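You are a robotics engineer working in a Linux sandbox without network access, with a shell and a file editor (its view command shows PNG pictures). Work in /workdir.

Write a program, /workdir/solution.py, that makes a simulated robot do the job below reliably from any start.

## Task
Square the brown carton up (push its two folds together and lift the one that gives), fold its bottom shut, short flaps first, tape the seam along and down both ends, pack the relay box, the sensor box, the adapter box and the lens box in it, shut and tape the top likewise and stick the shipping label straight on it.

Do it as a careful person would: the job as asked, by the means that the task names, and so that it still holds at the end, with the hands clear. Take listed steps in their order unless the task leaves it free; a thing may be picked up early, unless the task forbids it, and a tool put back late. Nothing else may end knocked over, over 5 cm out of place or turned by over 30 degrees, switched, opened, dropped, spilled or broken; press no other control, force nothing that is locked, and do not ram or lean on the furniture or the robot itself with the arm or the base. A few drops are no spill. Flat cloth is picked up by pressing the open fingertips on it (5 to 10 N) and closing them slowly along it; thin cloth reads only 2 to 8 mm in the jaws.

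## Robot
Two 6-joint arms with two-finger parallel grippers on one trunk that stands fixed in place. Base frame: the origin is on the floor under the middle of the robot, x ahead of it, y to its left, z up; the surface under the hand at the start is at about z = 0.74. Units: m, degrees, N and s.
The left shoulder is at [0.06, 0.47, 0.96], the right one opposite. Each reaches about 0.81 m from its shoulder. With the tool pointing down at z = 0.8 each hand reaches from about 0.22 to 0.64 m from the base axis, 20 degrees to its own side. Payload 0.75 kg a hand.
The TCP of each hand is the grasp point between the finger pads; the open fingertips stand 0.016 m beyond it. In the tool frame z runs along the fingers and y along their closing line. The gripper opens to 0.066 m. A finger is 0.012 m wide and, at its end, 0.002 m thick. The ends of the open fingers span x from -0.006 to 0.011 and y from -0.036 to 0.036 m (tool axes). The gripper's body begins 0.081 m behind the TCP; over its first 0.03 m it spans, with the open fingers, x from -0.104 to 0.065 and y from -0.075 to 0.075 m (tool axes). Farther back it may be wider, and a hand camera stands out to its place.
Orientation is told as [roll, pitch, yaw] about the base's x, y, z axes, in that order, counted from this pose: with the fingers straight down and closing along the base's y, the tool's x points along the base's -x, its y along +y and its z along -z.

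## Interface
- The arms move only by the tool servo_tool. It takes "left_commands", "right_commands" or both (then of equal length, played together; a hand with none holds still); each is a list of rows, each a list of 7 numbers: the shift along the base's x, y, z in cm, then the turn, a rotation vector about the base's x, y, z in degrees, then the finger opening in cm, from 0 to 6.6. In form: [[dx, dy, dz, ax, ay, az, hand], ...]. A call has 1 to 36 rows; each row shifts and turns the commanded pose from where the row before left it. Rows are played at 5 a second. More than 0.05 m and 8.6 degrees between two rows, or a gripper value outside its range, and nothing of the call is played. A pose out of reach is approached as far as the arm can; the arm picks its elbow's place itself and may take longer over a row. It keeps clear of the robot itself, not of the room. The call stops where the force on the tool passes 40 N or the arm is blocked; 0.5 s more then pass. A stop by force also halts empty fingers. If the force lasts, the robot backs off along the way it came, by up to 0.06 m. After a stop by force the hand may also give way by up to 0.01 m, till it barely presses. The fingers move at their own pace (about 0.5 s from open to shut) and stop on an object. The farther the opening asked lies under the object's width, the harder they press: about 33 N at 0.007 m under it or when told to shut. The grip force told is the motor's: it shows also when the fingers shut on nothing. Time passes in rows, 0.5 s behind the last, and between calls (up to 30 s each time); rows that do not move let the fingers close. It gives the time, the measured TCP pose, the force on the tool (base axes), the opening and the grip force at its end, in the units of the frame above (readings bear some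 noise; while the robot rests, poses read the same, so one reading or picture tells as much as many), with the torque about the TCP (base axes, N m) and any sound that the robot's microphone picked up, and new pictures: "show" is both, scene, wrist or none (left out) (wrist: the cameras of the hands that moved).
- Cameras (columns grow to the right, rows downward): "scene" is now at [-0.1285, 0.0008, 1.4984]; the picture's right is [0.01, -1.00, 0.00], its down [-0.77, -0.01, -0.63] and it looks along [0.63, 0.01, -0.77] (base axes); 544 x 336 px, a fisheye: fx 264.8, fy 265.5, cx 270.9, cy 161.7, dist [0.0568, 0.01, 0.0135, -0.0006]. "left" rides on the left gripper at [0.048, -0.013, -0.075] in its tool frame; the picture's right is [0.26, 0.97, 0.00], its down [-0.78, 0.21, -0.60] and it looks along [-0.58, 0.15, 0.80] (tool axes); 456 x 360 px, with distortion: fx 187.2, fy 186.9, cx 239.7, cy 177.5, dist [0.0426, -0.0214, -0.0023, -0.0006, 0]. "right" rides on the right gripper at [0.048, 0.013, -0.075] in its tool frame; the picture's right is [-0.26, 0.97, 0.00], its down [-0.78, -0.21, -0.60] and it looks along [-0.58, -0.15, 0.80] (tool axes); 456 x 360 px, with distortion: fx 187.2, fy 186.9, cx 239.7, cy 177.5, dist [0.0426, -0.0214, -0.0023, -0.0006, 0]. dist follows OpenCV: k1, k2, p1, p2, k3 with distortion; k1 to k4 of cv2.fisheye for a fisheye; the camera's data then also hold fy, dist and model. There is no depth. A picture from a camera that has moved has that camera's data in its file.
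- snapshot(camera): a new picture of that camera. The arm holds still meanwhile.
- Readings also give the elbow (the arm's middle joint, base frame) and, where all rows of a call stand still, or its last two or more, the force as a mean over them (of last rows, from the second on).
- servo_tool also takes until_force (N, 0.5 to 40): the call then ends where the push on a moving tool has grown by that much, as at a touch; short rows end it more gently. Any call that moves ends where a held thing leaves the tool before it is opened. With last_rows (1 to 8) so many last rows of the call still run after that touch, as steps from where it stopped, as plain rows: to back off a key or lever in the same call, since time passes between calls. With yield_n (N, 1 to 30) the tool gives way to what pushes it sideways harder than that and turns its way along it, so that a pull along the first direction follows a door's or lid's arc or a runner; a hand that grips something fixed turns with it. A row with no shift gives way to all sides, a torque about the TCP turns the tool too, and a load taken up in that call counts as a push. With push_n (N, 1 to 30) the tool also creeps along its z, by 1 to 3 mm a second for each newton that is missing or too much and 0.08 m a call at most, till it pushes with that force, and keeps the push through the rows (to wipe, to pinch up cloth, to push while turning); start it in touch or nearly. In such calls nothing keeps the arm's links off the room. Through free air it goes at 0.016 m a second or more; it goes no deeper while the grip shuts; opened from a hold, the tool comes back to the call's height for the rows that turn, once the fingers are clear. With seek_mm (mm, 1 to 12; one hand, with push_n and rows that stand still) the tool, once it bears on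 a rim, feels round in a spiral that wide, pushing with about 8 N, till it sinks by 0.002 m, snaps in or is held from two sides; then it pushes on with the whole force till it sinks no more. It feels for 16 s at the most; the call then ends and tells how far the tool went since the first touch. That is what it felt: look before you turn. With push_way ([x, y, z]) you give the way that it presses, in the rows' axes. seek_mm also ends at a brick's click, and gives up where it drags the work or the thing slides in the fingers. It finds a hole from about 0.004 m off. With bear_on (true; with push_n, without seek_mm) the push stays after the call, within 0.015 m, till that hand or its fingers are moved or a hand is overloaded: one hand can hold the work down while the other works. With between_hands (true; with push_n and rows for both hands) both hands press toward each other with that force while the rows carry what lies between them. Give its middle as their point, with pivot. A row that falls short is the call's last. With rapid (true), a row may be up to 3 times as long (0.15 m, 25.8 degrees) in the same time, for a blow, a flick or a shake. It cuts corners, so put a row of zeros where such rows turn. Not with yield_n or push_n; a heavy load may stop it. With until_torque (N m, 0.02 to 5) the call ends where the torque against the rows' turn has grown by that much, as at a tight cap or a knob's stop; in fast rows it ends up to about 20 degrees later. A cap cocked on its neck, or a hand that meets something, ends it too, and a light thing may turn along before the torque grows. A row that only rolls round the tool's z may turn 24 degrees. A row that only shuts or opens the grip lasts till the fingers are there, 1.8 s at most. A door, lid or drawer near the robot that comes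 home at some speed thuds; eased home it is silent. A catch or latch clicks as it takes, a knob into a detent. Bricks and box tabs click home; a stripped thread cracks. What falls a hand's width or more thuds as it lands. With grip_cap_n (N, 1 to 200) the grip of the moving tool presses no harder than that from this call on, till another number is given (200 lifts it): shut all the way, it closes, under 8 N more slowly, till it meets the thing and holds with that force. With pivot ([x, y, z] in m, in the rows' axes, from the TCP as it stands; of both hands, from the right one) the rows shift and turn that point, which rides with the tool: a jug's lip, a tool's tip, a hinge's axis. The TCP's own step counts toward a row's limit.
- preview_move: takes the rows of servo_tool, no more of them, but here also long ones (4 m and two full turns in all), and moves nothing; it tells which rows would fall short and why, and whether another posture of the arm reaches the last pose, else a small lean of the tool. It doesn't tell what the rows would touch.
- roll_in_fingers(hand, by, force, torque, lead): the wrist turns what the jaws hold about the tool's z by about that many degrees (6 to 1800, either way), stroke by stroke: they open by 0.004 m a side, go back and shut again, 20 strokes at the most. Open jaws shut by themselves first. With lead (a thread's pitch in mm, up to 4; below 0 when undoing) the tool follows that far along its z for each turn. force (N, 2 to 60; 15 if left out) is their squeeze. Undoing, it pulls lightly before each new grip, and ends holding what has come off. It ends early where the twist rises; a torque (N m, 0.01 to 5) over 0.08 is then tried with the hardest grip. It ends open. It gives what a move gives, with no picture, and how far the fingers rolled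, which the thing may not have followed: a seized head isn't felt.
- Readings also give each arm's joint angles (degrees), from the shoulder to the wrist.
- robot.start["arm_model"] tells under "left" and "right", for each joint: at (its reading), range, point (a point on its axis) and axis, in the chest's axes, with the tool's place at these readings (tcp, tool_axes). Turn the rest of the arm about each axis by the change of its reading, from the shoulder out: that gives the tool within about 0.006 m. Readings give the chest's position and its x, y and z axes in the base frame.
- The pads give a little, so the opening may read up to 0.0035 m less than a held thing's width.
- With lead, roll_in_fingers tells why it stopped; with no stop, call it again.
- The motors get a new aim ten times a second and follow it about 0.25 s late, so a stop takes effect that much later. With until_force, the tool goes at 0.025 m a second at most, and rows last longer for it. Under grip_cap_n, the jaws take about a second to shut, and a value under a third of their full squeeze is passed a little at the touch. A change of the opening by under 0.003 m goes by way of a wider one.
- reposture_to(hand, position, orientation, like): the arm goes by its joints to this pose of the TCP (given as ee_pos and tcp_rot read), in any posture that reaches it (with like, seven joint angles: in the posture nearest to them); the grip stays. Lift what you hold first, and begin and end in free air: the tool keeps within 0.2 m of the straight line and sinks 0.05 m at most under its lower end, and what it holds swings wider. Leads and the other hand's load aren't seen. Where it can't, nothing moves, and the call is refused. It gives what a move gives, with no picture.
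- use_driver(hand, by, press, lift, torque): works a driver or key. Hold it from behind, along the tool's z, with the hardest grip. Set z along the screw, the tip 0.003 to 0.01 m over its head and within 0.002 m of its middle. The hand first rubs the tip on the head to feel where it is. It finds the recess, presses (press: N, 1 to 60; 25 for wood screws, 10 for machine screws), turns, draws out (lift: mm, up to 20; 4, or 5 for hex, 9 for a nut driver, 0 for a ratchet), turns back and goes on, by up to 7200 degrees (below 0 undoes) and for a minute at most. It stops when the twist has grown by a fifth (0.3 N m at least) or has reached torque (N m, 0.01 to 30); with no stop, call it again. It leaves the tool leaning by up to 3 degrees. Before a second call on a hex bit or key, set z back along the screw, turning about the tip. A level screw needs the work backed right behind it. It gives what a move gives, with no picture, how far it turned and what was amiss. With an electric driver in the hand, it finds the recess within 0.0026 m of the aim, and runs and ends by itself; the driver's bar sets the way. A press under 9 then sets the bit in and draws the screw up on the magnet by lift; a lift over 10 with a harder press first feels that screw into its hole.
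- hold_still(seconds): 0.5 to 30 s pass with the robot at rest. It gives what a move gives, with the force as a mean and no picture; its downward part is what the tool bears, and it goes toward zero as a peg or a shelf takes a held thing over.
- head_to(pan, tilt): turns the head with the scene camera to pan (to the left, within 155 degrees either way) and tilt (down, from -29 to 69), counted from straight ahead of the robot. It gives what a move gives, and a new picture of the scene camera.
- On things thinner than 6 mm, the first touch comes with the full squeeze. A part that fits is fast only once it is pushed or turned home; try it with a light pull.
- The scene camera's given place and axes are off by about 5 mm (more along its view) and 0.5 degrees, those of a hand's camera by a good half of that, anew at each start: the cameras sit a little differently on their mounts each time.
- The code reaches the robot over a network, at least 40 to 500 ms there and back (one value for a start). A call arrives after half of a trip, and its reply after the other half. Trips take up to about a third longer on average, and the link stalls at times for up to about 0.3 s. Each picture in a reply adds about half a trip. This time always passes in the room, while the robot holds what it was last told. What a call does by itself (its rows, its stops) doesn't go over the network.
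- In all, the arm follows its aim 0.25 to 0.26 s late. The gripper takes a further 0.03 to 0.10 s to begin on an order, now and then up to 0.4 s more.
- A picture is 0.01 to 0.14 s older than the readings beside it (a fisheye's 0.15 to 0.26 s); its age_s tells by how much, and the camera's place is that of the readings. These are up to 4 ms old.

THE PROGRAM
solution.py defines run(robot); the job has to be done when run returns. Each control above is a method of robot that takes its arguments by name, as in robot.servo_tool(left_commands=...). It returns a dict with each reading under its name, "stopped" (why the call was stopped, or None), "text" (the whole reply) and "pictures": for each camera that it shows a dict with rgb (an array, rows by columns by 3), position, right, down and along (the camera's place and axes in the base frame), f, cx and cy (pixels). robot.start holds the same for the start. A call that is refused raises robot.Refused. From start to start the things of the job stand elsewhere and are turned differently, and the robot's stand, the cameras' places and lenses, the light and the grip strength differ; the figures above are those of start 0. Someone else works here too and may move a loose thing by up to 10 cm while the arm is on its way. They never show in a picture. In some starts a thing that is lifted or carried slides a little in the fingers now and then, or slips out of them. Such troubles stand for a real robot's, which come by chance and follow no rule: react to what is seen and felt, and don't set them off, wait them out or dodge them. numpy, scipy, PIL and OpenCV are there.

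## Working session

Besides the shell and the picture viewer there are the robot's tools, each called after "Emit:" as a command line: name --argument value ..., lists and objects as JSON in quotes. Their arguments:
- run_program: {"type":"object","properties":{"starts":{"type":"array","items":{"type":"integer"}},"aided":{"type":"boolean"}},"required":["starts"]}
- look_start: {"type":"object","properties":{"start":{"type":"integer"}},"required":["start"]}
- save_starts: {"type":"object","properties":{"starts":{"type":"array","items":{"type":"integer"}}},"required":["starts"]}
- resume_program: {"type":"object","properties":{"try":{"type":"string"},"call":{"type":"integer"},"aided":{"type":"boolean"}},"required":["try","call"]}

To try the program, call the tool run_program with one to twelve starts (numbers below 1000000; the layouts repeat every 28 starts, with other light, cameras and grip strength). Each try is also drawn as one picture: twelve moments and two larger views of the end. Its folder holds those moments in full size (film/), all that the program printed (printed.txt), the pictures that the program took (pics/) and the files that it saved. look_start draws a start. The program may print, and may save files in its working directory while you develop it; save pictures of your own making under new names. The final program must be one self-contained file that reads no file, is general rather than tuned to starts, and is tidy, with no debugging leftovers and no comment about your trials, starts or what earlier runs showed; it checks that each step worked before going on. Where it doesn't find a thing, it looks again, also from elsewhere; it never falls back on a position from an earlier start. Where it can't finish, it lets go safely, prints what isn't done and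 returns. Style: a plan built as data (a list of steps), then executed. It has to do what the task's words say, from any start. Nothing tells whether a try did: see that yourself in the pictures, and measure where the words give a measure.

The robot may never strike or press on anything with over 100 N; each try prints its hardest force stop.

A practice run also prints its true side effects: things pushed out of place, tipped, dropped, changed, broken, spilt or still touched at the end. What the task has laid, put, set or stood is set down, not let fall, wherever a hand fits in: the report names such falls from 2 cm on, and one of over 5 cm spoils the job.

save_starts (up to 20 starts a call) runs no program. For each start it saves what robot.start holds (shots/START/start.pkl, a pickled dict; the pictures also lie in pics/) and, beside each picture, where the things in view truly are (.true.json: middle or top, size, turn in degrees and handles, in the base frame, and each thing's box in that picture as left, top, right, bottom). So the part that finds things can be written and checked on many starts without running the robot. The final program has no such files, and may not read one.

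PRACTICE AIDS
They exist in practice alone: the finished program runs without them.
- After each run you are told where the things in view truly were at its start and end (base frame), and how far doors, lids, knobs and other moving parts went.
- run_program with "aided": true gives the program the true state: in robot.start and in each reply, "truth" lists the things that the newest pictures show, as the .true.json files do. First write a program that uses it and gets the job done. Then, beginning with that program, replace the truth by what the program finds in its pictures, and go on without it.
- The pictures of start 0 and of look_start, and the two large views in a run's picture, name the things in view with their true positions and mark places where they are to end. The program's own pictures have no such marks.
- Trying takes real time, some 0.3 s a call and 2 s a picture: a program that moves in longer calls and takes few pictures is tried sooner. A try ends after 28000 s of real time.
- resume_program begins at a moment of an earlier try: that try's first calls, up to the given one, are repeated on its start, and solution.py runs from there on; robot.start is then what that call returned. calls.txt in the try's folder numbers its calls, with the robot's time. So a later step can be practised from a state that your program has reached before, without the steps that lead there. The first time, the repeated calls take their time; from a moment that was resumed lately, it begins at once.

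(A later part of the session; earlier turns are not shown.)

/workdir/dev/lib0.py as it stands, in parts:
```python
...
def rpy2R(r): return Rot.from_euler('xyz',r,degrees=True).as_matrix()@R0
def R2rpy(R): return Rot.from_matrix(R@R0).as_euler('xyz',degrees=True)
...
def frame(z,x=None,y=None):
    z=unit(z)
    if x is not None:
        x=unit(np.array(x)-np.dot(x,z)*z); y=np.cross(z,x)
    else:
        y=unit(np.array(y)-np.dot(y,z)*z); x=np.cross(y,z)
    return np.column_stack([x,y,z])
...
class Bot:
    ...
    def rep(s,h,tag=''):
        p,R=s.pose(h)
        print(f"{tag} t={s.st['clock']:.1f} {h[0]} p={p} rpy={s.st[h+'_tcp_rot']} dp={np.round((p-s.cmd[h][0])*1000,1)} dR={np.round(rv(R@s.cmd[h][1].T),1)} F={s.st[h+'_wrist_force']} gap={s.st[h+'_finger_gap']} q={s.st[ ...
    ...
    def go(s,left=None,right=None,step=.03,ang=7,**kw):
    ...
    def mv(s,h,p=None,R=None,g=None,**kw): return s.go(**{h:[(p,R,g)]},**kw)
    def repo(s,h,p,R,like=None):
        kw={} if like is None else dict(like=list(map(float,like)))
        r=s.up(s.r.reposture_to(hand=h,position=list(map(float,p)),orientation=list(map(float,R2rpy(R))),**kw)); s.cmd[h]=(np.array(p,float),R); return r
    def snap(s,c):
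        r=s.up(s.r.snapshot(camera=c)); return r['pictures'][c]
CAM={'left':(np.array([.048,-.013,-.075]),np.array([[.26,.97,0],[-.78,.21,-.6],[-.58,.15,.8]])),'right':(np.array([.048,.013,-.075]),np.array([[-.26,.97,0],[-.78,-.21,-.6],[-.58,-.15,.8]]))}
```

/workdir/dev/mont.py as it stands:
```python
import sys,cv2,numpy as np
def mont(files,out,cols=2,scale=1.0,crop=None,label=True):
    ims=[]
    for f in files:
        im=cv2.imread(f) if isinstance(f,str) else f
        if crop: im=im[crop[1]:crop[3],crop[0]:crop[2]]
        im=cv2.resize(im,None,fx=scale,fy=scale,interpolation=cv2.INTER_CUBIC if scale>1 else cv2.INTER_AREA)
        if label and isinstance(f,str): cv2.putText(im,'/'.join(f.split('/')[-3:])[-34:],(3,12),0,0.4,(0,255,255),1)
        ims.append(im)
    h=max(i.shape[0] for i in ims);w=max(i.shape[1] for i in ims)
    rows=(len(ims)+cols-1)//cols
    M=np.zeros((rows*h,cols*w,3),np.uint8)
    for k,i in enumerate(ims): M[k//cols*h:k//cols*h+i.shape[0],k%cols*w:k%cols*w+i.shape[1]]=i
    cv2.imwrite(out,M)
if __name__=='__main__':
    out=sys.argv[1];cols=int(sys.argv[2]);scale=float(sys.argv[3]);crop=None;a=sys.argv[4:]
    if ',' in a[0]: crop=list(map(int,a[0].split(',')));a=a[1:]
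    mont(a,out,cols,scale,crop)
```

Emit:
run_program --starts '[18]' --aided true

```text
start 18: the program ran to its end; ended at 33 s after 34 calls; force stops 0; side effects: none; picture: runs/003_start18/film.png
truly, at the start (base frame, m): brown carton middle [0.41, 0.03, 0.742], turned -90.0 degrees; relay box middle [0.47, 0.22, 0.755], turned 3.0 degrees; brown carton inside top [0.365, 0.03, 0.818], turned -90.0 degrees; sensor box middle [0.335, 0.22, 0.756], turned -2.0 degrees; adapter box middle [0.605, 0.08, 0.757], turned -86.0 degrees; lens box middle [0.595, 0.21, 0.762], turned -5.0 degrees; shipping label middle [0.635, -0.115, 0.815], turned -90.0 degrees; brown carton back bottom flap middle [0.321, -0.12, 0.751], turned to 0.0 degrees (shut 90.0, open 0.0); brown carton back wall middle [0.41, -0.12, 0.751], turned to 178.0 degrees (shut 90.0, open 0.0); brown carton front bottom flap middle [0.321, 0.03, 0.742], turned to 0.0 degrees (shut 90.0, open 0.0); brown carton back top flap middle [0.499, -0.12, 0.751], turned to 0.0 degrees (shut 90.0, open 0.0); brown carton left bottom flap middle [0.325, 0.06, 0.748], turned to 0.0 degrees (shut 90.0, open 0.0); brown carton left wall middle [0.41, 0.06, 0.748], turned to 2.0 degrees (shut 90.0, open 0.0); brown carton front top flap middle [0.499, 0.03, 0.742], turned to 0.0 degrees (shut 90.0, open 0.0); red tape gun middle [0.459, -0.313, 0.769], turned 5.0 degrees; brown carton left top flap middle [0.495, 0.06, 0.748], turned to 0.0 degrees (shut 90.0, open 0.0)
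truly, at the end (base frame, m): relay box middle [0.47, 0.22, 0.755], turned 3.0 degrees; brown carton inside top [0.365, 0.03, 0.818], turned -90.0 degrees; sensor box middle [0.335, 0.22, 0.756], turned -2.0 degrees; adapter box middle [0.605, 0.08, 0.757], turned -86.0 degrees; lens box middle [0.595, 0.21, 0.762], turned -5.0 degrees; shipping label middle [0.635, -0.115, 0.815], turned -90.0 degrees; red tape gun middle [0.449, -0.371, 0.769], turned 27.0 degrees; brown carton left top flap middle [0.495, 0.06, 0.748], turned to 0.0 degrees (shut 90.0, open 0.0); brown carton front top flap middle [0.499, 0.03, 0.742], turned to 0.0 degrees (shut 90.0, open 0.0); label feeder middle [0.661, -0.115, 0.777], turned -90.0 degrees; brown carton right wall middle [0.41, -0.15, 0.744], turned to 2.0 degrees (shut 90.0, open 0.0); brown carton right bottom flap middle [0.325, -0.15, 0.744], turned to -0.0 degrees (shut 90.0, open 0.0); brown carton back wall middle [0.41, -0.12, 0.751], turned to 178.0 degrees (shut 90.0, open 0.0); brown carton left wall middle [0.41, 0.06, 0.748], turned to 2.0 degrees (shut 90.0, open 0.0); brown carton back bottom flap middle [0.321, -0.12, 0.751], turned to 0.0 degrees (shut 90.0, open 0.0); brown carton back top flap middle [0.499, -0.12, 0.751], turned to 0.0 degrees (shut 90.0, open 0.0)
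truly, parts that move: brown carton back bottom flap turns from 90 (shut) to 0 (open) degrees: 0 at the start, 0 to 0 on the way, 0 at the end; brown carton back wall turns from 90 (shut) to 0 (open) degrees: 178 at the start, 178 to 178 on the way, 178 at the end; brown carton front bottom flap turns from 90 (shut) to 0 (open) degrees: 0 at the start, 0 to 0 on the way, 0 at the end; brown carton back top flap turns from 90 (shut) to 0 (open) degrees: 0 at the start, 0 to 0 on the way, 0 at the end; brown carton left bottom flap turns from 90 (shut) to 0 (open) degrees: 0 at the start, 0 to 0 on the way, 0 at the end; brown carton left wall turns from 90 (shut) to 0 (open) degrees: 2 at the start, 2 to 2 on the way, 2 at the end; brown carton front top flap turns from 90 (shut) to 0 (open) degrees: 0 at the start, 0 to 0 on the way, 0 at the end; brown carton left top flap turns from 90 (shut) to 0 (open) degrees: 0 at the start, 0 to 0 on the way, 0 at the end
.7] dR=[-0.1  0.7 -0.1] F=[9.8, 6.5, 0.8] gap=0.066 q=[30.3, -10.8, 0.0, 123.0, 0.3, 68.5, 30.3] stop=None
 t=5.6 r p=[ 0.4343 -0.3117  0.8753] rpy=[0.6, 19.5, 0.0] dp=[-5.7 -1.7  5.3] dR=[ 0.6 -0.5 -0.2] F=[-14.1, -4.4, -0.4] gap=0.066 q=[19.5, 29.0, 0.0, 86.6, 7.0, 82.7, 17.6] stop=None
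 t=6.8 r p=[ 0.5134 -0.3102  0.8438] rpy=[0.9, 19.9, 0.1] dp=[-6.6 -0.2  3.8] dR=[ 0.8 -0.1 -0.2] F=[-19.4, -5.9, -0.7] gap=0.066 q=[16.7, 46.6, 0.0, 61.1, 6.5, 91.2, 15.8] stop=None
 t=8.0 r p=[ 0.5528 -0.3103  0.8237] rpy=[0.7, 10.7, 0.0] dp=[-7.2 -0.3  3.7] dR=[ 0.7  0.7 -0.1] F=[-20.3, -5.5, 2.0] gap=0.066 q=[16.5, 49.4, 0.0, 58.0, 3.7, 82.6, 15.7] stop=None
 t=10.5 r p=[ 0.5435 -0.3294  0.8092] rpy=[2.7, 0.8, 59.5] dp=[ -6.5   0.6 -10.8] dR=[ 0.7  2.7 -0.5] F=[18.6, 6.7, -2.7] gap=0.066 q=[15.7, 41.8, 0.0, 75.0, 1.5, 65.7, -44.5] stop=None
 t=12.2 r p=[ 0.5389 -0.3536  0.8087] rpy=[1.3, -2.0, 89.4] dp=[-1.1 16.4  8.7] dR=[ 2.   1.3 -0.6] F=[16.2, 12.6, 11.1] gap=0.0659 q=[12.8, 38.8, 0.0, 80.7, 2.5, 61.3, -77.9] stop=None
 t=13.4 r p=[ 0.5322 -0.3711  0.8617] rpy=[4.1, -0.4, 90.1] dp=[ -7.8  -1.1 -18.3] dR=[0.4 4.1 0.1] F=[-2.8, -0.4, -7.5] gap=0.066 q=[11.3, 34.4, 0.0, 77.8, 1.2, 71.8, -79.2] stop=None
 t=18.5 r p=[ 0.5363 -0.2519  0.8826] rpy=[0.0, -0.6, -60.0] dp=[-3.7 -1.9  2.6] dR=[-0.5 -0.3 -0. ] F=[-19.1, -8.7, -2.1] gap=0.066 q=[24.8, 38.5, 0.0, 66.1, -0.6, 75.4, 84.9] stop=None
 t=19.7 r p=[ 0.5384 -0.2505  0.8093] rpy=[0.7, -0.9, -79.8] dp=[-1.6 -0.5  9.3] dR=[-0.8 -0.8  0.2] F=[3.8, 1.1, 4.7] gap=0.066 q=[25.1, 44.2, 0.0, 70.3, -1.2, 65.0, 105.3] stop=None
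 t=22.7 r p=[ 0.5334 -0.2507  0.8781] rpy=[-0.4, 2.4, -0.3] dp=[ -6.6  -0.7 -21.9] dR=[-0.4  2.4 -0.3] F=[-1.0, 0.7, -6.8] gap=0.066 q=[24.6, 40.2, 0.0, 63.9, 0.7, 78.3, 24.7] stop=None
 t=24.5 r p=[ 0.5363 -0.1179  0.8904] rpy=[0.2, -14.4, 0.2] dp=[-3.7 -2.9  0.4] dR=[0.2 0.6 0.3] F=[-15.9, -12.7, 0.5] gap=0.066 q=[39.5, 45.5, 0.0, 52.8, -9.4, 70.5, 41.5] stop=None
 t=26.1 r p=[ 0.5273 -0.1182  0.7981] rpy=[0.5, -24.8, -0.1] dp=[-2.7 -3.2 -1.9] dR=[0.5 0.2 0.1] F=[4.4, 2.7, 1.5] gap=0.066 q=[42.4, 46.1, 0.0, 72.9, -23.3, 44.4, 56.8] stop=None
 t=32.0 l p=[0.6158 0.1014 0.8961] rpy=[0.5, -34.6, -0.5] dp=[-4.2  1.4 -3.9] dR=[ 0.4  0.4 -0.2] F=[-20.5, 15.9, -1.3] gap=0.066 q=[39.8, 53.9, 0.0, 41.4, -25.2, 59.5, 47.5] stop=None
 t=33.1 l p=[0.6392 0.0835 0.8851] rpy=[0.5, -37.5, -0.2] dp=[-20.8  23.5   5.1] dR=[0.4 2.5 0.1] F=[-4.4, 4.2, 2.3] gap=0.066 q=[40.3, 69.8, 0.0, 13.3, -25.3, 68.8, 43.4] stop=None
```

```bash
cd /workdir; ls -R runs | head -80; head -60 runs/003_start18/printed.txt | cut -c1-250; cat runs/003_start18/calls.txt | cut -c1-150 | head; python3 dev/mont.py view/a.png 3 1.2 $(ls runs/003_start18/pics/*right.png | tail -n 12)
```

```text
runs:
003_start18

runs/003_start18:
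calls.txt
film
film.png
pics
printed.txt
solution.py

runs/003_start18/film:
00_0s.png
01_1s.png
02_4s.png
03_4s.png
04_10s.png
05_18s.png
06_24s.png
07_26s.png
08_32s.png
09_32s.png
10_33s.png
11_33s.png

runs/003_start18/pics:
000_left.json
000_left.png
000_right.json
000_right.png
000_scene.json
000_scene.png
001_scene.json
001_scene.png
003_scene.json
003_scene.png
004_right.json
004_right.png
006_right.json
006_right.png
008_right.json
008_right.png
010_right.json
010_right.png
013_right.json
013_right.png
015_right.json
015_right.png
017_right.json
017_right.png
020_right.json
020_right.png
022_right.json
022_right.png
024_right.json
024_right.png
027_right.json
027_right.png
029_right.json
029_right.png
030_scene.json
030_scene.png
031_left.json
031_left.png
035_left.json
035_left.png
037_left.json
037_left.png
038_scene.json
038_scene.png
clock: 1.3
left_ee_pos: [0.4731, 0.3685, 0.9931]
left_tcp_rot: [0.3, 0.7, -0.1]
left_wrist_force: [-1.7, -0.8, 0.3]
left_ft_torque: [-0.1, -0.08, 0.03]
left_finger_gap: 0.066
left_gripper_force: 0.1
left_joint angles: [13.8, 14.2, 0.0, 84.1, -0.1, 82.5, 13.7]
left_elbow: [0.1871, 0.439, 1.2358]
right_ee_pos: [0.3379, -0.1036, 1.0298]
right_tcp_rot: [-0.5, 0.6, 0.1]
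right_wrist_force: [1.8, 2.3, 0.9]
right_ft_torque: [-0.04, 0.06, 0.02]
right_finger_gap: 0.066
right_gripper_force: 0.1
right_joint angles: [52.7, 20.9, 0.0, 67.0, 0.2, 92.8, 52.6]
right_elbow: [0.1589, -0.34, 1.219]
chest position: [0.0001, 0.0, 0.9599]
chest axes: [[1.0, 0.0, 0.0], [0.0, 1.0, 0.0], [0.0, 0.0, 1.0]]
head pan, tilt: [-0.1, 50.1]
clock: 3.7
left_ee_pos: [0.3317, 0.2497, 0.9482]
left_tcp_rot: [0.8, 0.4, -0.2]
left_wrist_force: [10.8, -7.8, 1.7]
left_ft_torque: [0.09, 0.29, 0.01]
left_finger_gap: 0.066
left_gripper_force: 0.0
left_joint angles: [39.2, 2.7, 0.0, 108.6, -0.3, 69.5, 39.0]
left_elbow: [0.117, 0.4239, 1.2569]
right_ee_pos: [0.2991, -0.329, 0.9527]
right_tcp_rot: [-0.1, 0.7, -0.1]
right_wrist_force: [9.8, 6.5, 0.8]
right_ft_torque: [-0.17, 0.27, -0.01]
right_finger_gap: 0.066
right_gripper_force: 0.0
right_joint angles: [30.3, -10.8, 0.0, 123.0, 0.3, 68.5, 30.3]
right_elbow: [0.0623, -0.4689, 1.266]
left joints allow a turn about the tool's z of: [210.0, -130.0]
right joints allow a turn about the tool's z of: [140.0, -200.0]
chest position: [0.0001, 0.0, 0.9599]
chest axes: [[1.0, 0.0, 0.0], [0.0, 1.0, 0.0], [0.0, 0.0, 1.0]]
head pan, tilt: [-0.1, 50.1]
 t=3.7 l p=[0.3317 0.2497 0.9482] rpy=[0.8, 0.4, -0.2] dp=[ 1.7 -0.3 -1.8] dR=[ 0.8  0.4 -0.2] F=[10.8, -7.8, 1.7] gap=0.066 q=[39.2, 2.7, 0.0, 108.6, -0.3, 69.5, 39.0] stop=None
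 t=3.7 r p=[ 0.2991 -0.329   0.9527] rpy=[-0.1, 0.7, -0.1] dp=[-0.9  1.   2.7] dR=[-0.1  0.7 -0.1] F=[9.8, 6.5, 0.8] gap=0.066 q=[30.3, -10.8, 0.0, 123.0, 0.3, 68.5, 30.3] stop=None
 t=5.6 r p=[ 0.4343 -0.3117  0.8753] rpy=[0.6, 19.5, 0.0] dp=[-5.7 -1.7  5.3] dR=[ 0.6 -0.5 -0.2] F=[-14.1, -4.4, -0.4] gap=0.066 q=[19.5, 29.0, 0.0, 86.6, 7.0, 82.7, 17.6] stop=None
 t=6.8 r p=[ 0.5134 -0.3102  0.8438] rpy=[0.9, 19.9, 0.1] dp=[-6.6 -0.2  3.8] dR=[ 0.8 -0.1 -0.2] F=[-19.4, -5.9, -0.7] gap=0.066 q=[16.7, 46.6, 0.0, 61.1, 6.5, 91.2, 15.8] stop=None
 t=8.0 r p=[ 0.5528 -0.3103  0.8237] rpy=[0.7, 10.7, 0.0] dp=[-7.2 -0.3  3.7] dR=[ 0.7  0.7 -0.1] F=[-20.3, -5.5, 2.0] gap=0.066 q=[16.5, 49.4, 0.0, 58.0, 3.7, 82.6, 15.7] stop=None
 t=10.5 r p=[ 0.5435 -0.3294  0.8092] rpy=[2.7, 0.8, 59.5] dp=[ -6.5   0.6 -10.8] dR=[ 0.7  2.7 -0.5] F=[18.6, 6.7, -2.7] gap=0.066 q=[15.7, 41.8, 0.0, 75.0, 1.5, 65.7, -44.5] stop=None
 t=12.2 r p=[ 0.5389 -0.3536  0.8087] rpy=[1.3, -2.0, 89.4] dp=[-1.1 16.4  8.7] dR=[ 2.   1.3 -0.6] F=[16.2, 12.6, 11.1] gap=0.0659 q=[12.8, 38.8, 0.0, 80.7, 2.5, 61.3, -77.9] stop=None
 t=13.4 r p=[ 0.5322 -0.3711  0.8617] rpy=[4.1, -0.4, 90.1] dp=[ -7.8  -1.1 -18.3] dR=[0.4 4.1 0.1] F=[-2.8, -0.4, -7.5] gap=0.066 q=[11.3, 34.4, 0.0, 77.8, 1.2, 71.8, -79.2] stop=None
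 t=18.5 r p=[ 0.5363 -0.2519  0.8826] rpy=[0.0, -0.6, -60.0] dp=[-3.7 -1.9  2.6] dR=[-0.5 -0.3 -0. ] F=[-19.1, -8.7, -2.1] gap=0.066 q=[24.8, 38.5, 0.0, 66.1, -0.6, 75.4, 84.9] stop=None
 t=19.7 r p=[ 0.5384 -0.2505  0.8093] rpy=[0.7, -0.9, -79.8] dp=[-1.6 -0.5  9.3] dR=[-0.8 -0.8  0.2] F=[3.8, 1.1, 4.7] gap=0.066 q=[25.1, 44.2, 0.0, 70.3, -1.2, 65.0, 105.3] stop=None
 t=22.7 r p=[ 0.5334 -0.2507  0.8781] rpy=[-0.4, 2.4, -0.3] dp=[ -6.6  -0.7 -21.9] dR=[-0.4  2.4 -0.3] F=[-1.0, 0.7, -6.8] gap=0.066 q=[24.6, 40.2, 0.0, 63.9, 0.7, 78.3, 24.7] stop=None
 t=24.5 r p=[ 0.5363 -0.1179  0.8904] rpy=[0.2, -14.4, 0.2] dp=[-3.7 -2.9  0.4] dR=[0.2 0.6 0.3] F=[-15.9, -12.7, 0.5] gap=0.066 q=[39.5, 45.5, 0.0, 52.8, -9.4, 70.5, 41.5] stop=None
 t=26.1 r p=[ 0.5273 -0.1182  0.7981] rpy=[0.5, -24.8, -0.1] dp=[-2.7 -3.2 -1.9] dR=[0.5 0.2 0.1] F=[4.4, 2.7, 1.5] gap=0.066 q=[42.4, 46.1, 0.0, 72.9, -23.3, 44.4, 56.8] stop=None
 t=32.0 l p=[0.6158 0.1014 0.8961] rpy=[0.5, -34.6, -0.5] dp=[-4.2  1.4 -3.9] dR=[ 0.4  0.4 -0.2] F=[-20.5, 15.9, -1.3] gap=0.066 q=[39.8, 53.9, 0.0, 41.4, -25.2, 59.5, 47.5] stop=None
 t=33.1 l p=[0.6392 0.0835 0.8851] rpy=[0.5, -37.5, -0.2] dp=[-20.8  23.5   5.1] dR=[0.4 2.5 0.1] F=[-4.4, 4.2, 2.3] gap=0.066 q=[40.3, 69.8, 0.0, 13.3, -25.3, 68.8, 43.4] stop=None
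1 1.3 s head_to
2 3.7 s servo_tool
3 3.7 s snapshot
4 3.8 s snapshot
5 5.6 s servo_tool
6 5.6 s snapshot
7 6.8 s servo_tool
8 6.9 s snapshot
9 8.0 s servo_tool
10 8.1 s snapshot
```

View /workdir/runs/003_start18/film.png

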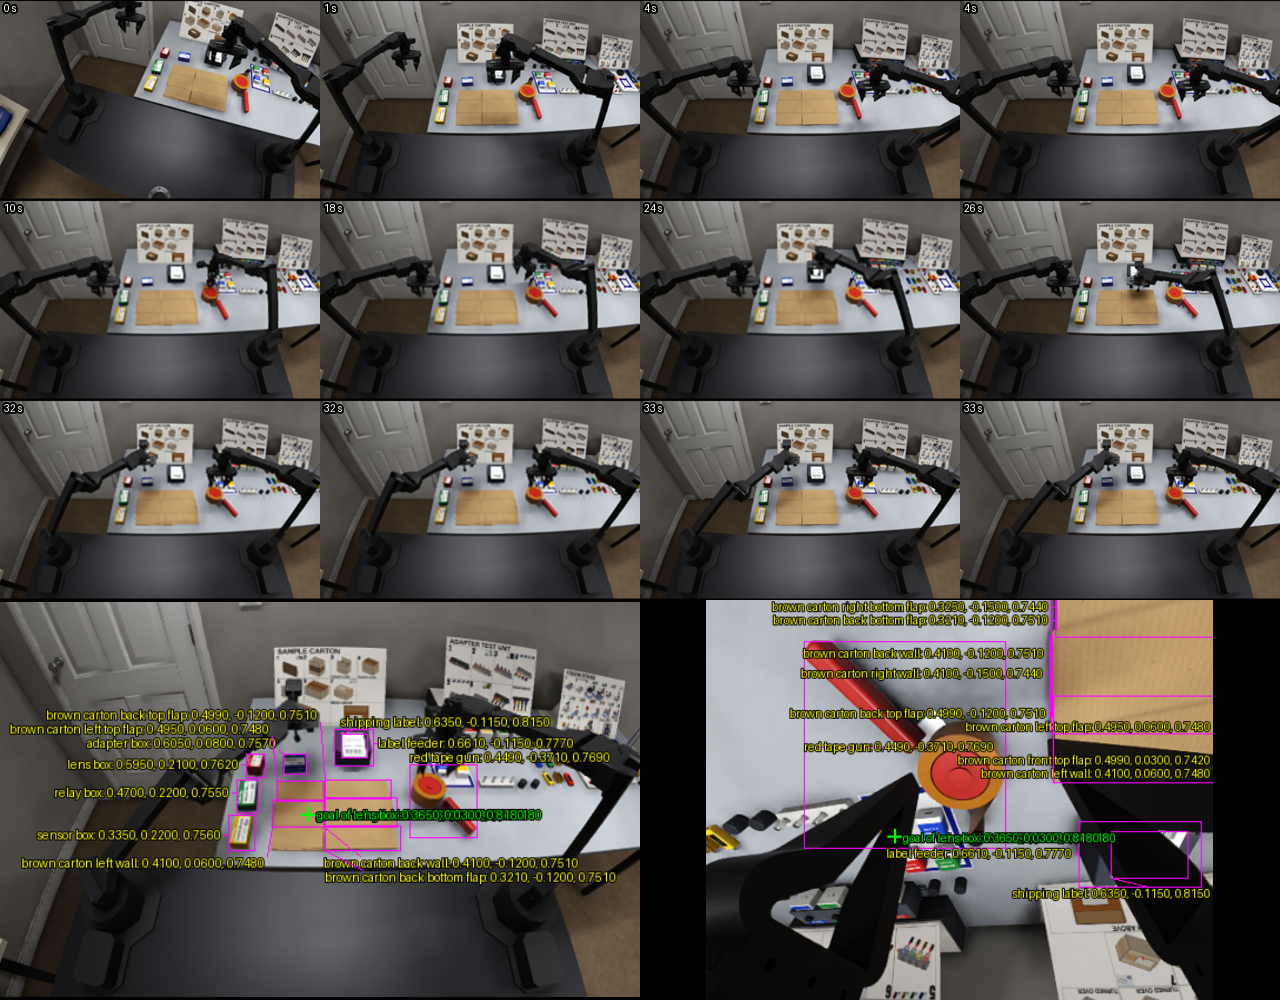

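View /workdir/view/a.png

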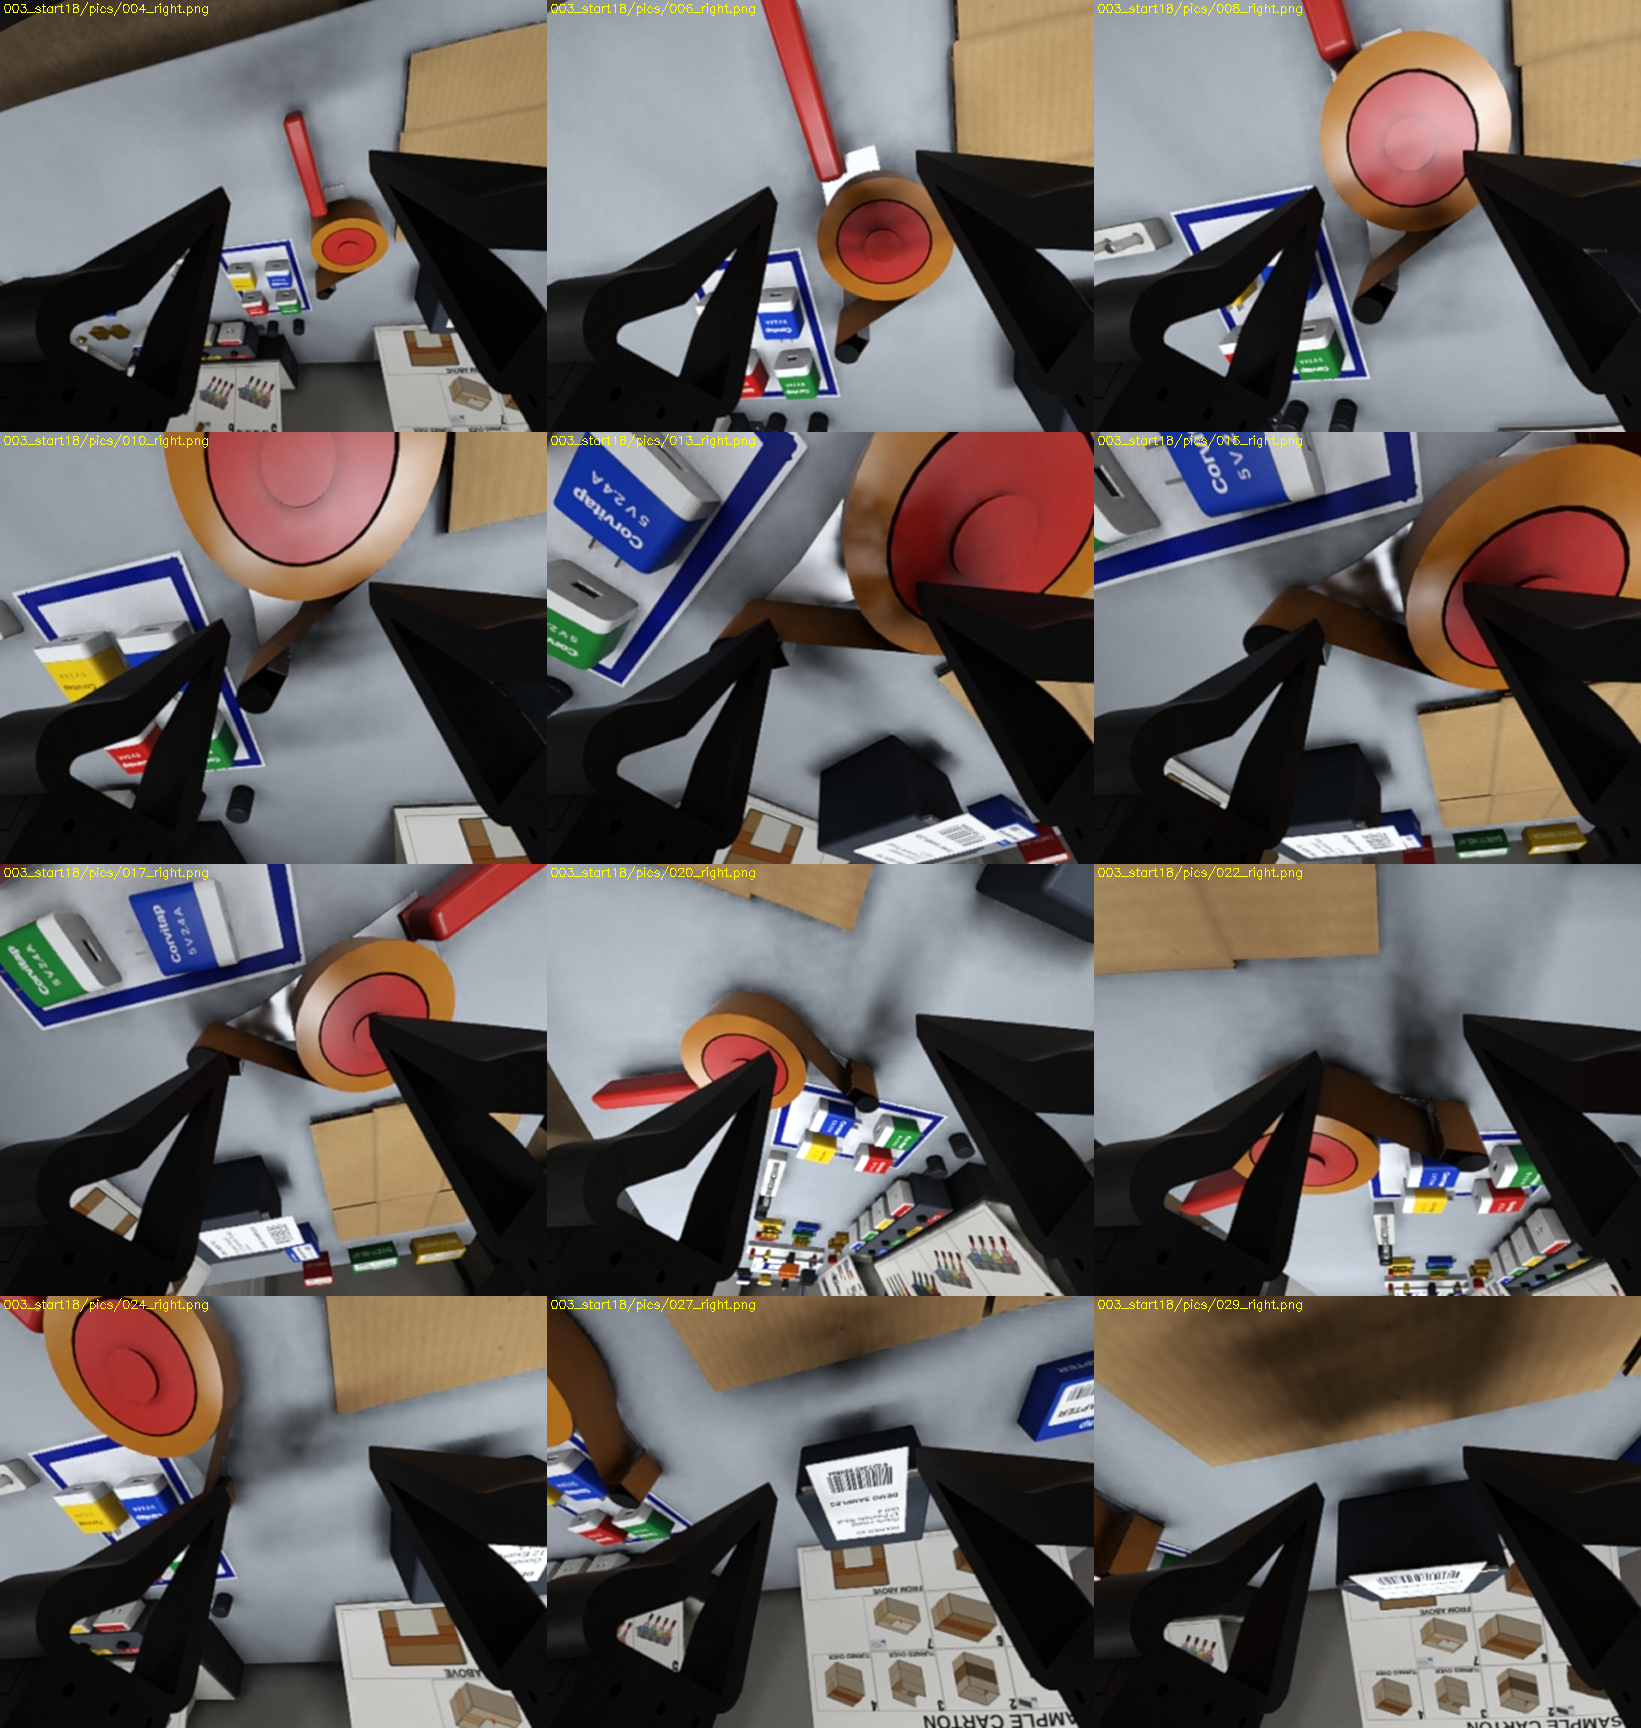

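```bash
cd /workdir; python3 - <<'E'
import cv2,sys
sys.path.insert(0,'dev')
from mont import mont
d='runs/003_start18/pics/'
a=cv2.imread(d+'037_left.png')[::-1,::-1]
b=cv2.imread(d+'031_left.png')[::-1,::-1]
c=cv2.imread(d+'027_right.png')[::-1,::-1]
e=cv2.imread(d+'030_scene.png')[60:240,170:398]
e=cv2.resize(e,None,fx=2,fy=2,interpolation=cv2.INTER_CUBIC)
mont([a.copy(),b.copy(),c.copy(),e],'view/a.png',2,1.8)
E
```

```text
(no output)
```

View /workdir/view/a.png

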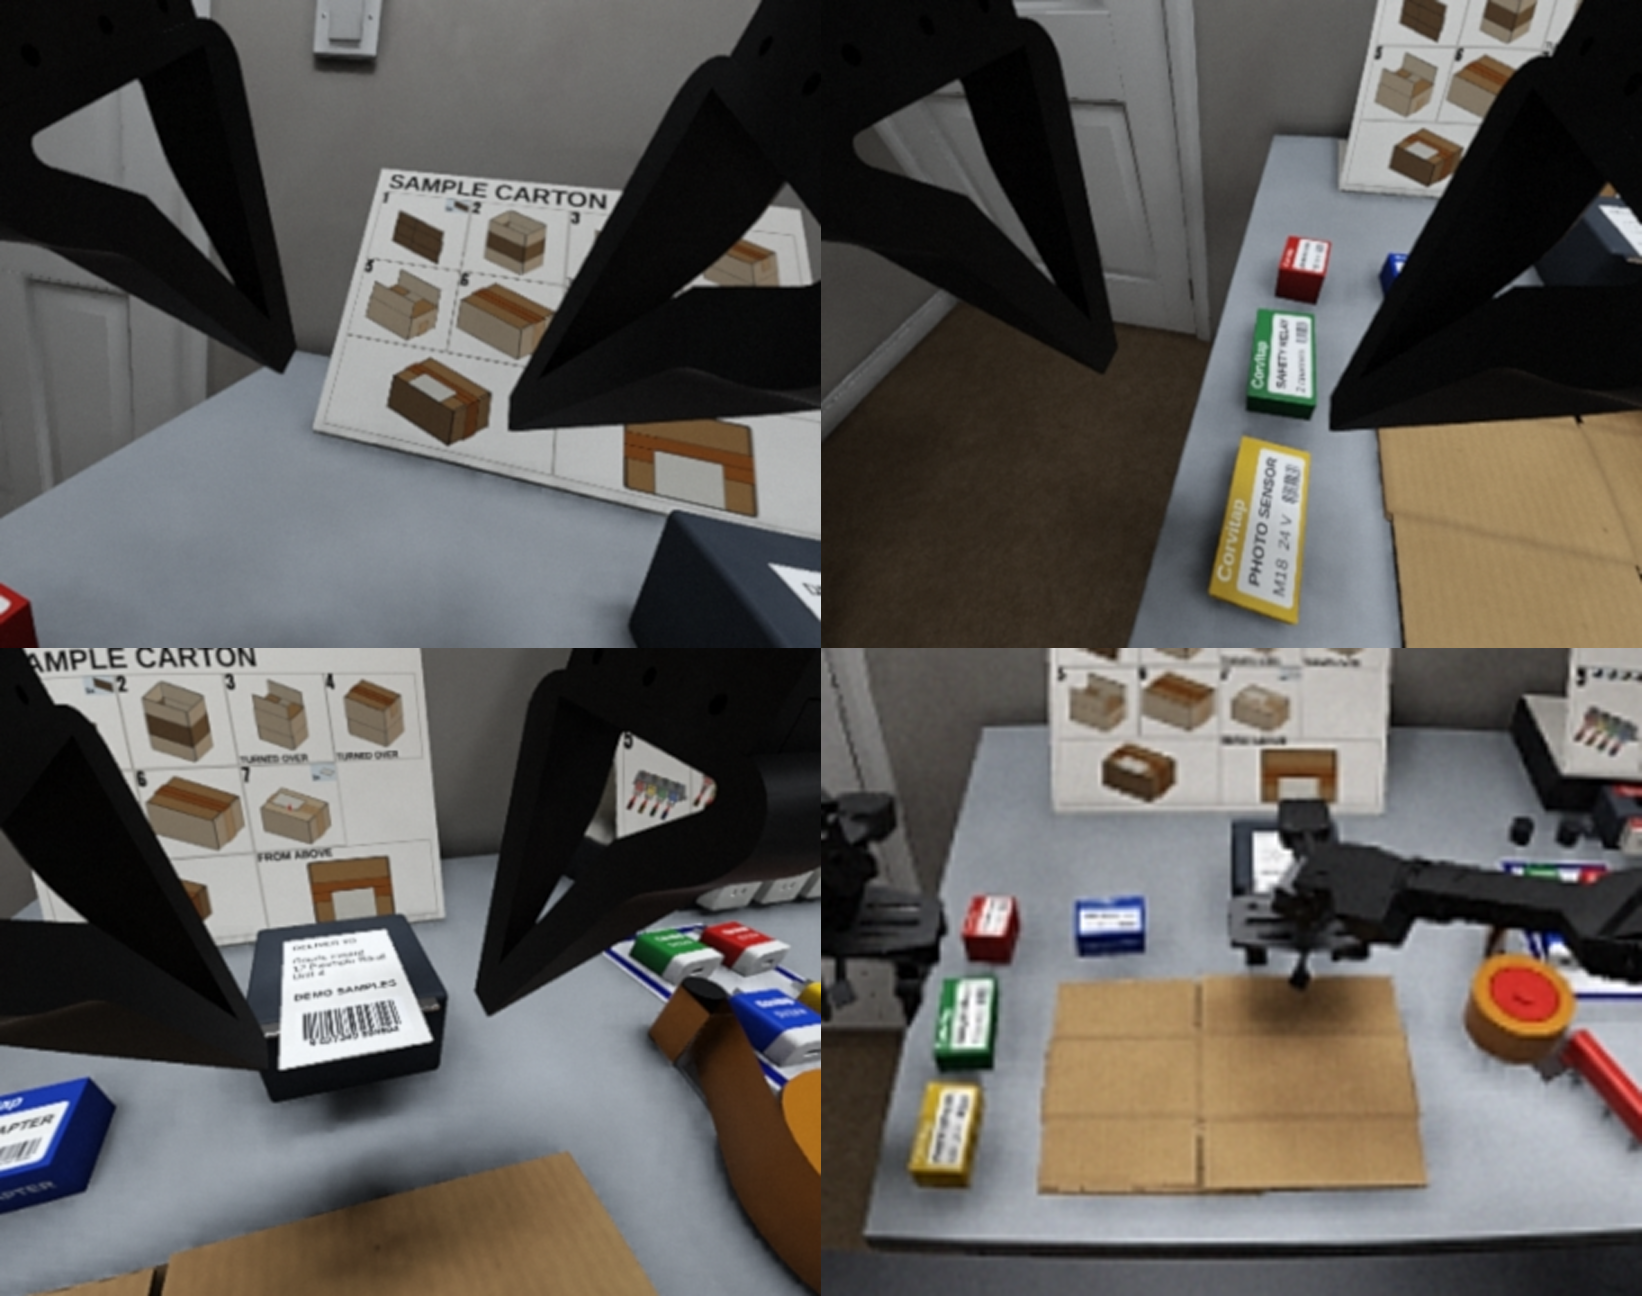

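```bash
cd /workdir; pip list 2>/dev/null | head -40; which gcc g++ cc; cat > dev/e2.py <<'E'
def campose(h,eye,look,up):
    """tool pose which puts the camera at eye with the tool z toward look"""
    R=frame(np.array(look)-np.array(eye),x=-np.array(up,float))
    return np.array(eye)-R@CAM[h][0],R
def run(robot):
    b=Bot(robot)
    b.up(robot.head_to(pan=0,tilt=50))
    b.go(right=[([.30,-.06,.92],rpy2R([0,0,0]))],left=[([.33,.25,1.0],rpy2R([0,0,0]))])
    p,R=campose('left',[.30,.19,.97],[.30,-.06,.96],[0,0,1]); print(p,R2rpy(R))
    b.repo('left',p,R);b.rep('left');b.rep('right')
    b.snap('left');b.snap('scene')
    b.mv('right',None,rpy2R([0,0,90]));b.rep('right');b.snap('left')
    b.mv('right',None,None,0);b.go(right=[(None,None,0,3)]);b.rep('right');b.snap('left');b.snap('right')
    b.mv('right',None,rpy2R([0,0,0]));b.rep('right');b.snap('left')
    b.mv('right',[.35,-.3,.95],rpy2R([0,0,0]),6.6)
    for eye,look,up in [([.585,-.32,.92],[.585,-.32,.7],[1,0,0]),([.55,-.32,.91],[.57,-.32,.7],[1,0,0]),([.48,-.32,.96],[.48,-.32,.7],[1,0,0])]:
        p,R=campose('right',eye,look,up)
        b.mv('right',p,R);b.rep('right');b.snap('right')
    b.mv('right',[.35,-.3,.95],rpy2R([0,0,0]),6.6)
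    b.snap('scene')
E
cat dev/lib0.py dev/e2.py > solution.py
```

```text
which: no gcc in (/usr/local/sbin:/usr/local/bin:/usr/sbin:/usr/bin:/sbin:/bin)
which: no g++ in (/usr/local/sbin:/usr/local/bin:/usr/sbin:/usr/bin:/sbin:/bin)
which: no cc in (/usr/local/sbin:/usr/local/bin:/usr/sbin:/usr/bin:/sbin:/bin)
```

Emit:
run_program --starts '[18]'

```text
start 18: the program ran to its end; ended at 25 s after 22 calls; force stops 0; side effects: none; picture: runs/004_start18/film.png
truly, at the start (base frame, m): brown carton middle [0.41, 0.03, 0.742], turned -90.0 degrees; relay box middle [0.47, 0.22, 0.755], turned 3.0 degrees; brown carton inside top [0.365, 0.03, 0.818], turned -90.0 degrees; sensor box middle [0.335, 0.22, 0.756], turned -2.0 degrees; adapter box middle [0.605, 0.08, 0.757], turned -86.0 degrees; lens box middle [0.595, 0.21, 0.762], turned -5.0 degrees; shipping label middle [0.635, -0.115, 0.815], turned -90.0 degrees; brown carton back bottom flap middle [0.321, -0.12, 0.751], turned to 0.0 degrees (shut 90.0, open 0.0); brown carton back wall middle [0.41, -0.12, 0.751], turned to 178.0 degrees (shut 90.0, open 0.0); brown carton front bottom flap middle [0.321, 0.03, 0.742], turned to 0.0 degrees (shut 90.0, open 0.0); brown carton back top flap middle [0.499, -0.12, 0.751], turned to 0.0 degrees (shut 90.0, open 0.0); brown carton left bottom flap middle [0.325, 0.06, 0.748], turned to 0.0 degrees (shut 90.0, open 0.0); brown carton left wall middle [0.41, 0.06, 0.748], turned to 2.0 degrees (shut 90.0, open 0.0); brown carton front top flap middle [0.499, 0.03, 0.742], turned to 0.0 degrees (shut 90.0, open 0.0); red tape gun middle [0.459, -0.313, 0.769], turned 5.0 degrees; brown carton left top flap middle [0.495, 0.06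, 0.748], turned to 0.0 degrees (shut 90.0, open 0.0)
truly, at the end (base frame, m): relay box middle [0.47, 0.22, 0.755], turned 3.0 degrees; brown carton inside top [0.365, 0.03, 0.818], turned -90.0 degrees; sensor box middle [0.335, 0.22, 0.756], turned -2.0 degrees; adapter box middle [0.605, 0.08, 0.757], turned -86.0 degrees; lens box middle [0.595, 0.21, 0.762], turned -5.0 degrees; shipping label middle [0.635, -0.115, 0.815], turned -90.0 degrees; red tape gun middle [0.459, -0.313, 0.769], turned 5.0 degrees; brown carton right bottom flap middle [0.325, -0.15, 0.744], turned to -0.0 degrees (shut 90.0, open 0.0); brown carton left bottom flap middle [0.325, 0.06, 0.748], turned to 0.0 degrees (shut 90.0, open 0.0); brown carton right wall middle [0.41, -0.15, 0.744], turned to 2.0 degrees (shut 90.0, open 0.0); brown carton front bottom flap middle [0.321, 0.03, 0.742], turned to 0.0 degrees (shut 90.0, open 0.0); brown carton back bottom flap middle [0.321, -0.12, 0.751], turned to 0.0 degrees (shut 90.0, open 0.0); brown carton back wall middle [0.41, -0.12, 0.751], turned to 178.0 degrees (shut 90.0, open 0.0); brown carton left wall middle [0.41, 0.06, 0.748], turned to 2.0 degrees (shut 90.0, open 0.0); brown carton back top flap middle [0.499, -0.12, 0.751], turned to 0.0 degrees (shut 90.0, open 0.0); power adapter middle [0.59, -0.428, 0.756], turned -93.0 degrees
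truly, parts that move: brown carton back bottom flap turns from 90 (shut) to 0 (open) degrees: 0 at the start, 0 to 0 on the way, 0 at the end; brown carton back wall turns from 90 (shut) to 0 (open) degrees: 178 at the start, 178 to 178 on the way, 178 at the end; brown carton front bottom flap turns from 90 (shut) to 0 (open) degrees: 0 at the start, 0 to 0 on the way, 0 at the end; brown carton back top flap turns from 90 (shut) to 0 (open) degrees: 0 at the start, 0 to 0 on the way, 0 at the end; brown carton left bottom flap turns from 90 (shut) to 0 (open) degrees: 0 at the start, 0 to 0 on the way, 0 at the end; brown carton left wall turns from 90 (shut) to 0 (open) degrees: 2 at the start, 2 to 2 on the way, 2 at the end; brown carton front top flap turns from 90 (shut) to 0 (open) degrees: 0 at the start, 0 to 0 on the way, 0 at the end; brown carton left top flap turns from 90 (shut) to 0 (open) degrees: 0 at the start, 0 to 0 on the way, 0 at the end
[0.313  0.1131 1.015 ] [  0.     -87.7094 -90.    ]
 t=6.3 l p=[0.3118 0.1124 1.0142] rpy=[3.1, -87.4, -93.7] dp=[-1.2 -0.7 -0.8] dR=[ 0.3 -0.1 -0.6] F=[2.1, -2.3, 4.6] gap=0.066 q=[31.9, 8.0, 0.0, 130.7, 112.9, 67.8, -142.7] stop=None
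 t=6.3 r p=[ 0.2992 -0.062   0.9278] rpy=[0.8, -0.5, -0.2] dp=[-0.8 -2.   7.8] dR=[ 0.8 -0.5 -0.2] F=[1.3, 0.9, 4.7] gap=0.066 q=[59.6, 25.0, 0.0, 80.4, 0.0, 73.8, 59.7] stop=None
 t=9.7 r p=[ 0.2972 -0.0624  0.924 ] rpy=[1.7, 0.1, 89.7] dp=[-2.8 -2.4  4. ] dR=[-0.1  1.7 -0.3] F=[-7.8, -11.7, -1.0] gap=0.066 q=[59.2, 26.2, 0.0, 79.2, 1.4, 75.7, -30.9] stop=None
 t=12.1 r p=[ 0.2974 -0.0621  0.9239] rpy=[1.7, 0.1, 89.9] dp=[-2.6 -2.1  3.9] dR=[-0.1  1.7 -0.1] F=[-3.4, -4.8, 1.5] gap=0.0 q=[59.2, 26.2, 0.0, 79.1, 1.4, 75.6, -31.1] stop=None
 t=15.4 r p=[ 0.3001 -0.0615  0.9183] rpy=[0.0, -0.1, 0.1] dp=[ 0.1 -1.5 -1.7] dR=[ 0.  -0.1  0.1] F=[6.7, 8.7, 2.5] gap=0.0 q=[59.6, 26.2, 0.0, 80.2, -0.1, 73.6, 59.5] stop=None
 t=20.6 r p=[ 0.6282 -0.3351  0.8459] rpy=[0.8, 0.2, 0.0] dp=[-4.8 -2.1  0.9] dR=[ 0.8  0.2 -0. ] F=[-26.2, -5.9, -0.5] gap=0.066 q=[13.1, 57.6, 0.0, 37.2, 0.8, 85.3, 13.0] stop=None
 t=21.7 r p=[ 0.5991 -0.3364  0.8204] rpy=[0.5, -3.0, 0.0] dp=[ -5.8  -3.4 -19.5] dR=[0.5 2.4 0. ] F=[23.5, 5.1, -3.4] gap=0.066 q=[14.0, 47.6, 0.0, 61.7, -0.3, 67.8, 14.0] stop=None
 t=23.1 r p=[ 0.5256 -0.3362  0.8733] rpy=[0.5, 1.3, 0.0] dp=[ -2.4  -3.2 -11.7] dR=[ 0.5  1.3 -0. ] F=[15.1, 2.8, -3.5] gap=0.066 q=[15.7, 32.0, 0.0, 79.5, 0.9, 69.7, 15.3] stop=None
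```

```bash
cd /workdir; d=$(ls -d runs/* | tail -1); python3 dev/mont.py view/a.png 3 1.2 $(ls $d/pics/*.png | tail -n +5)
```

```text
(no output)
```

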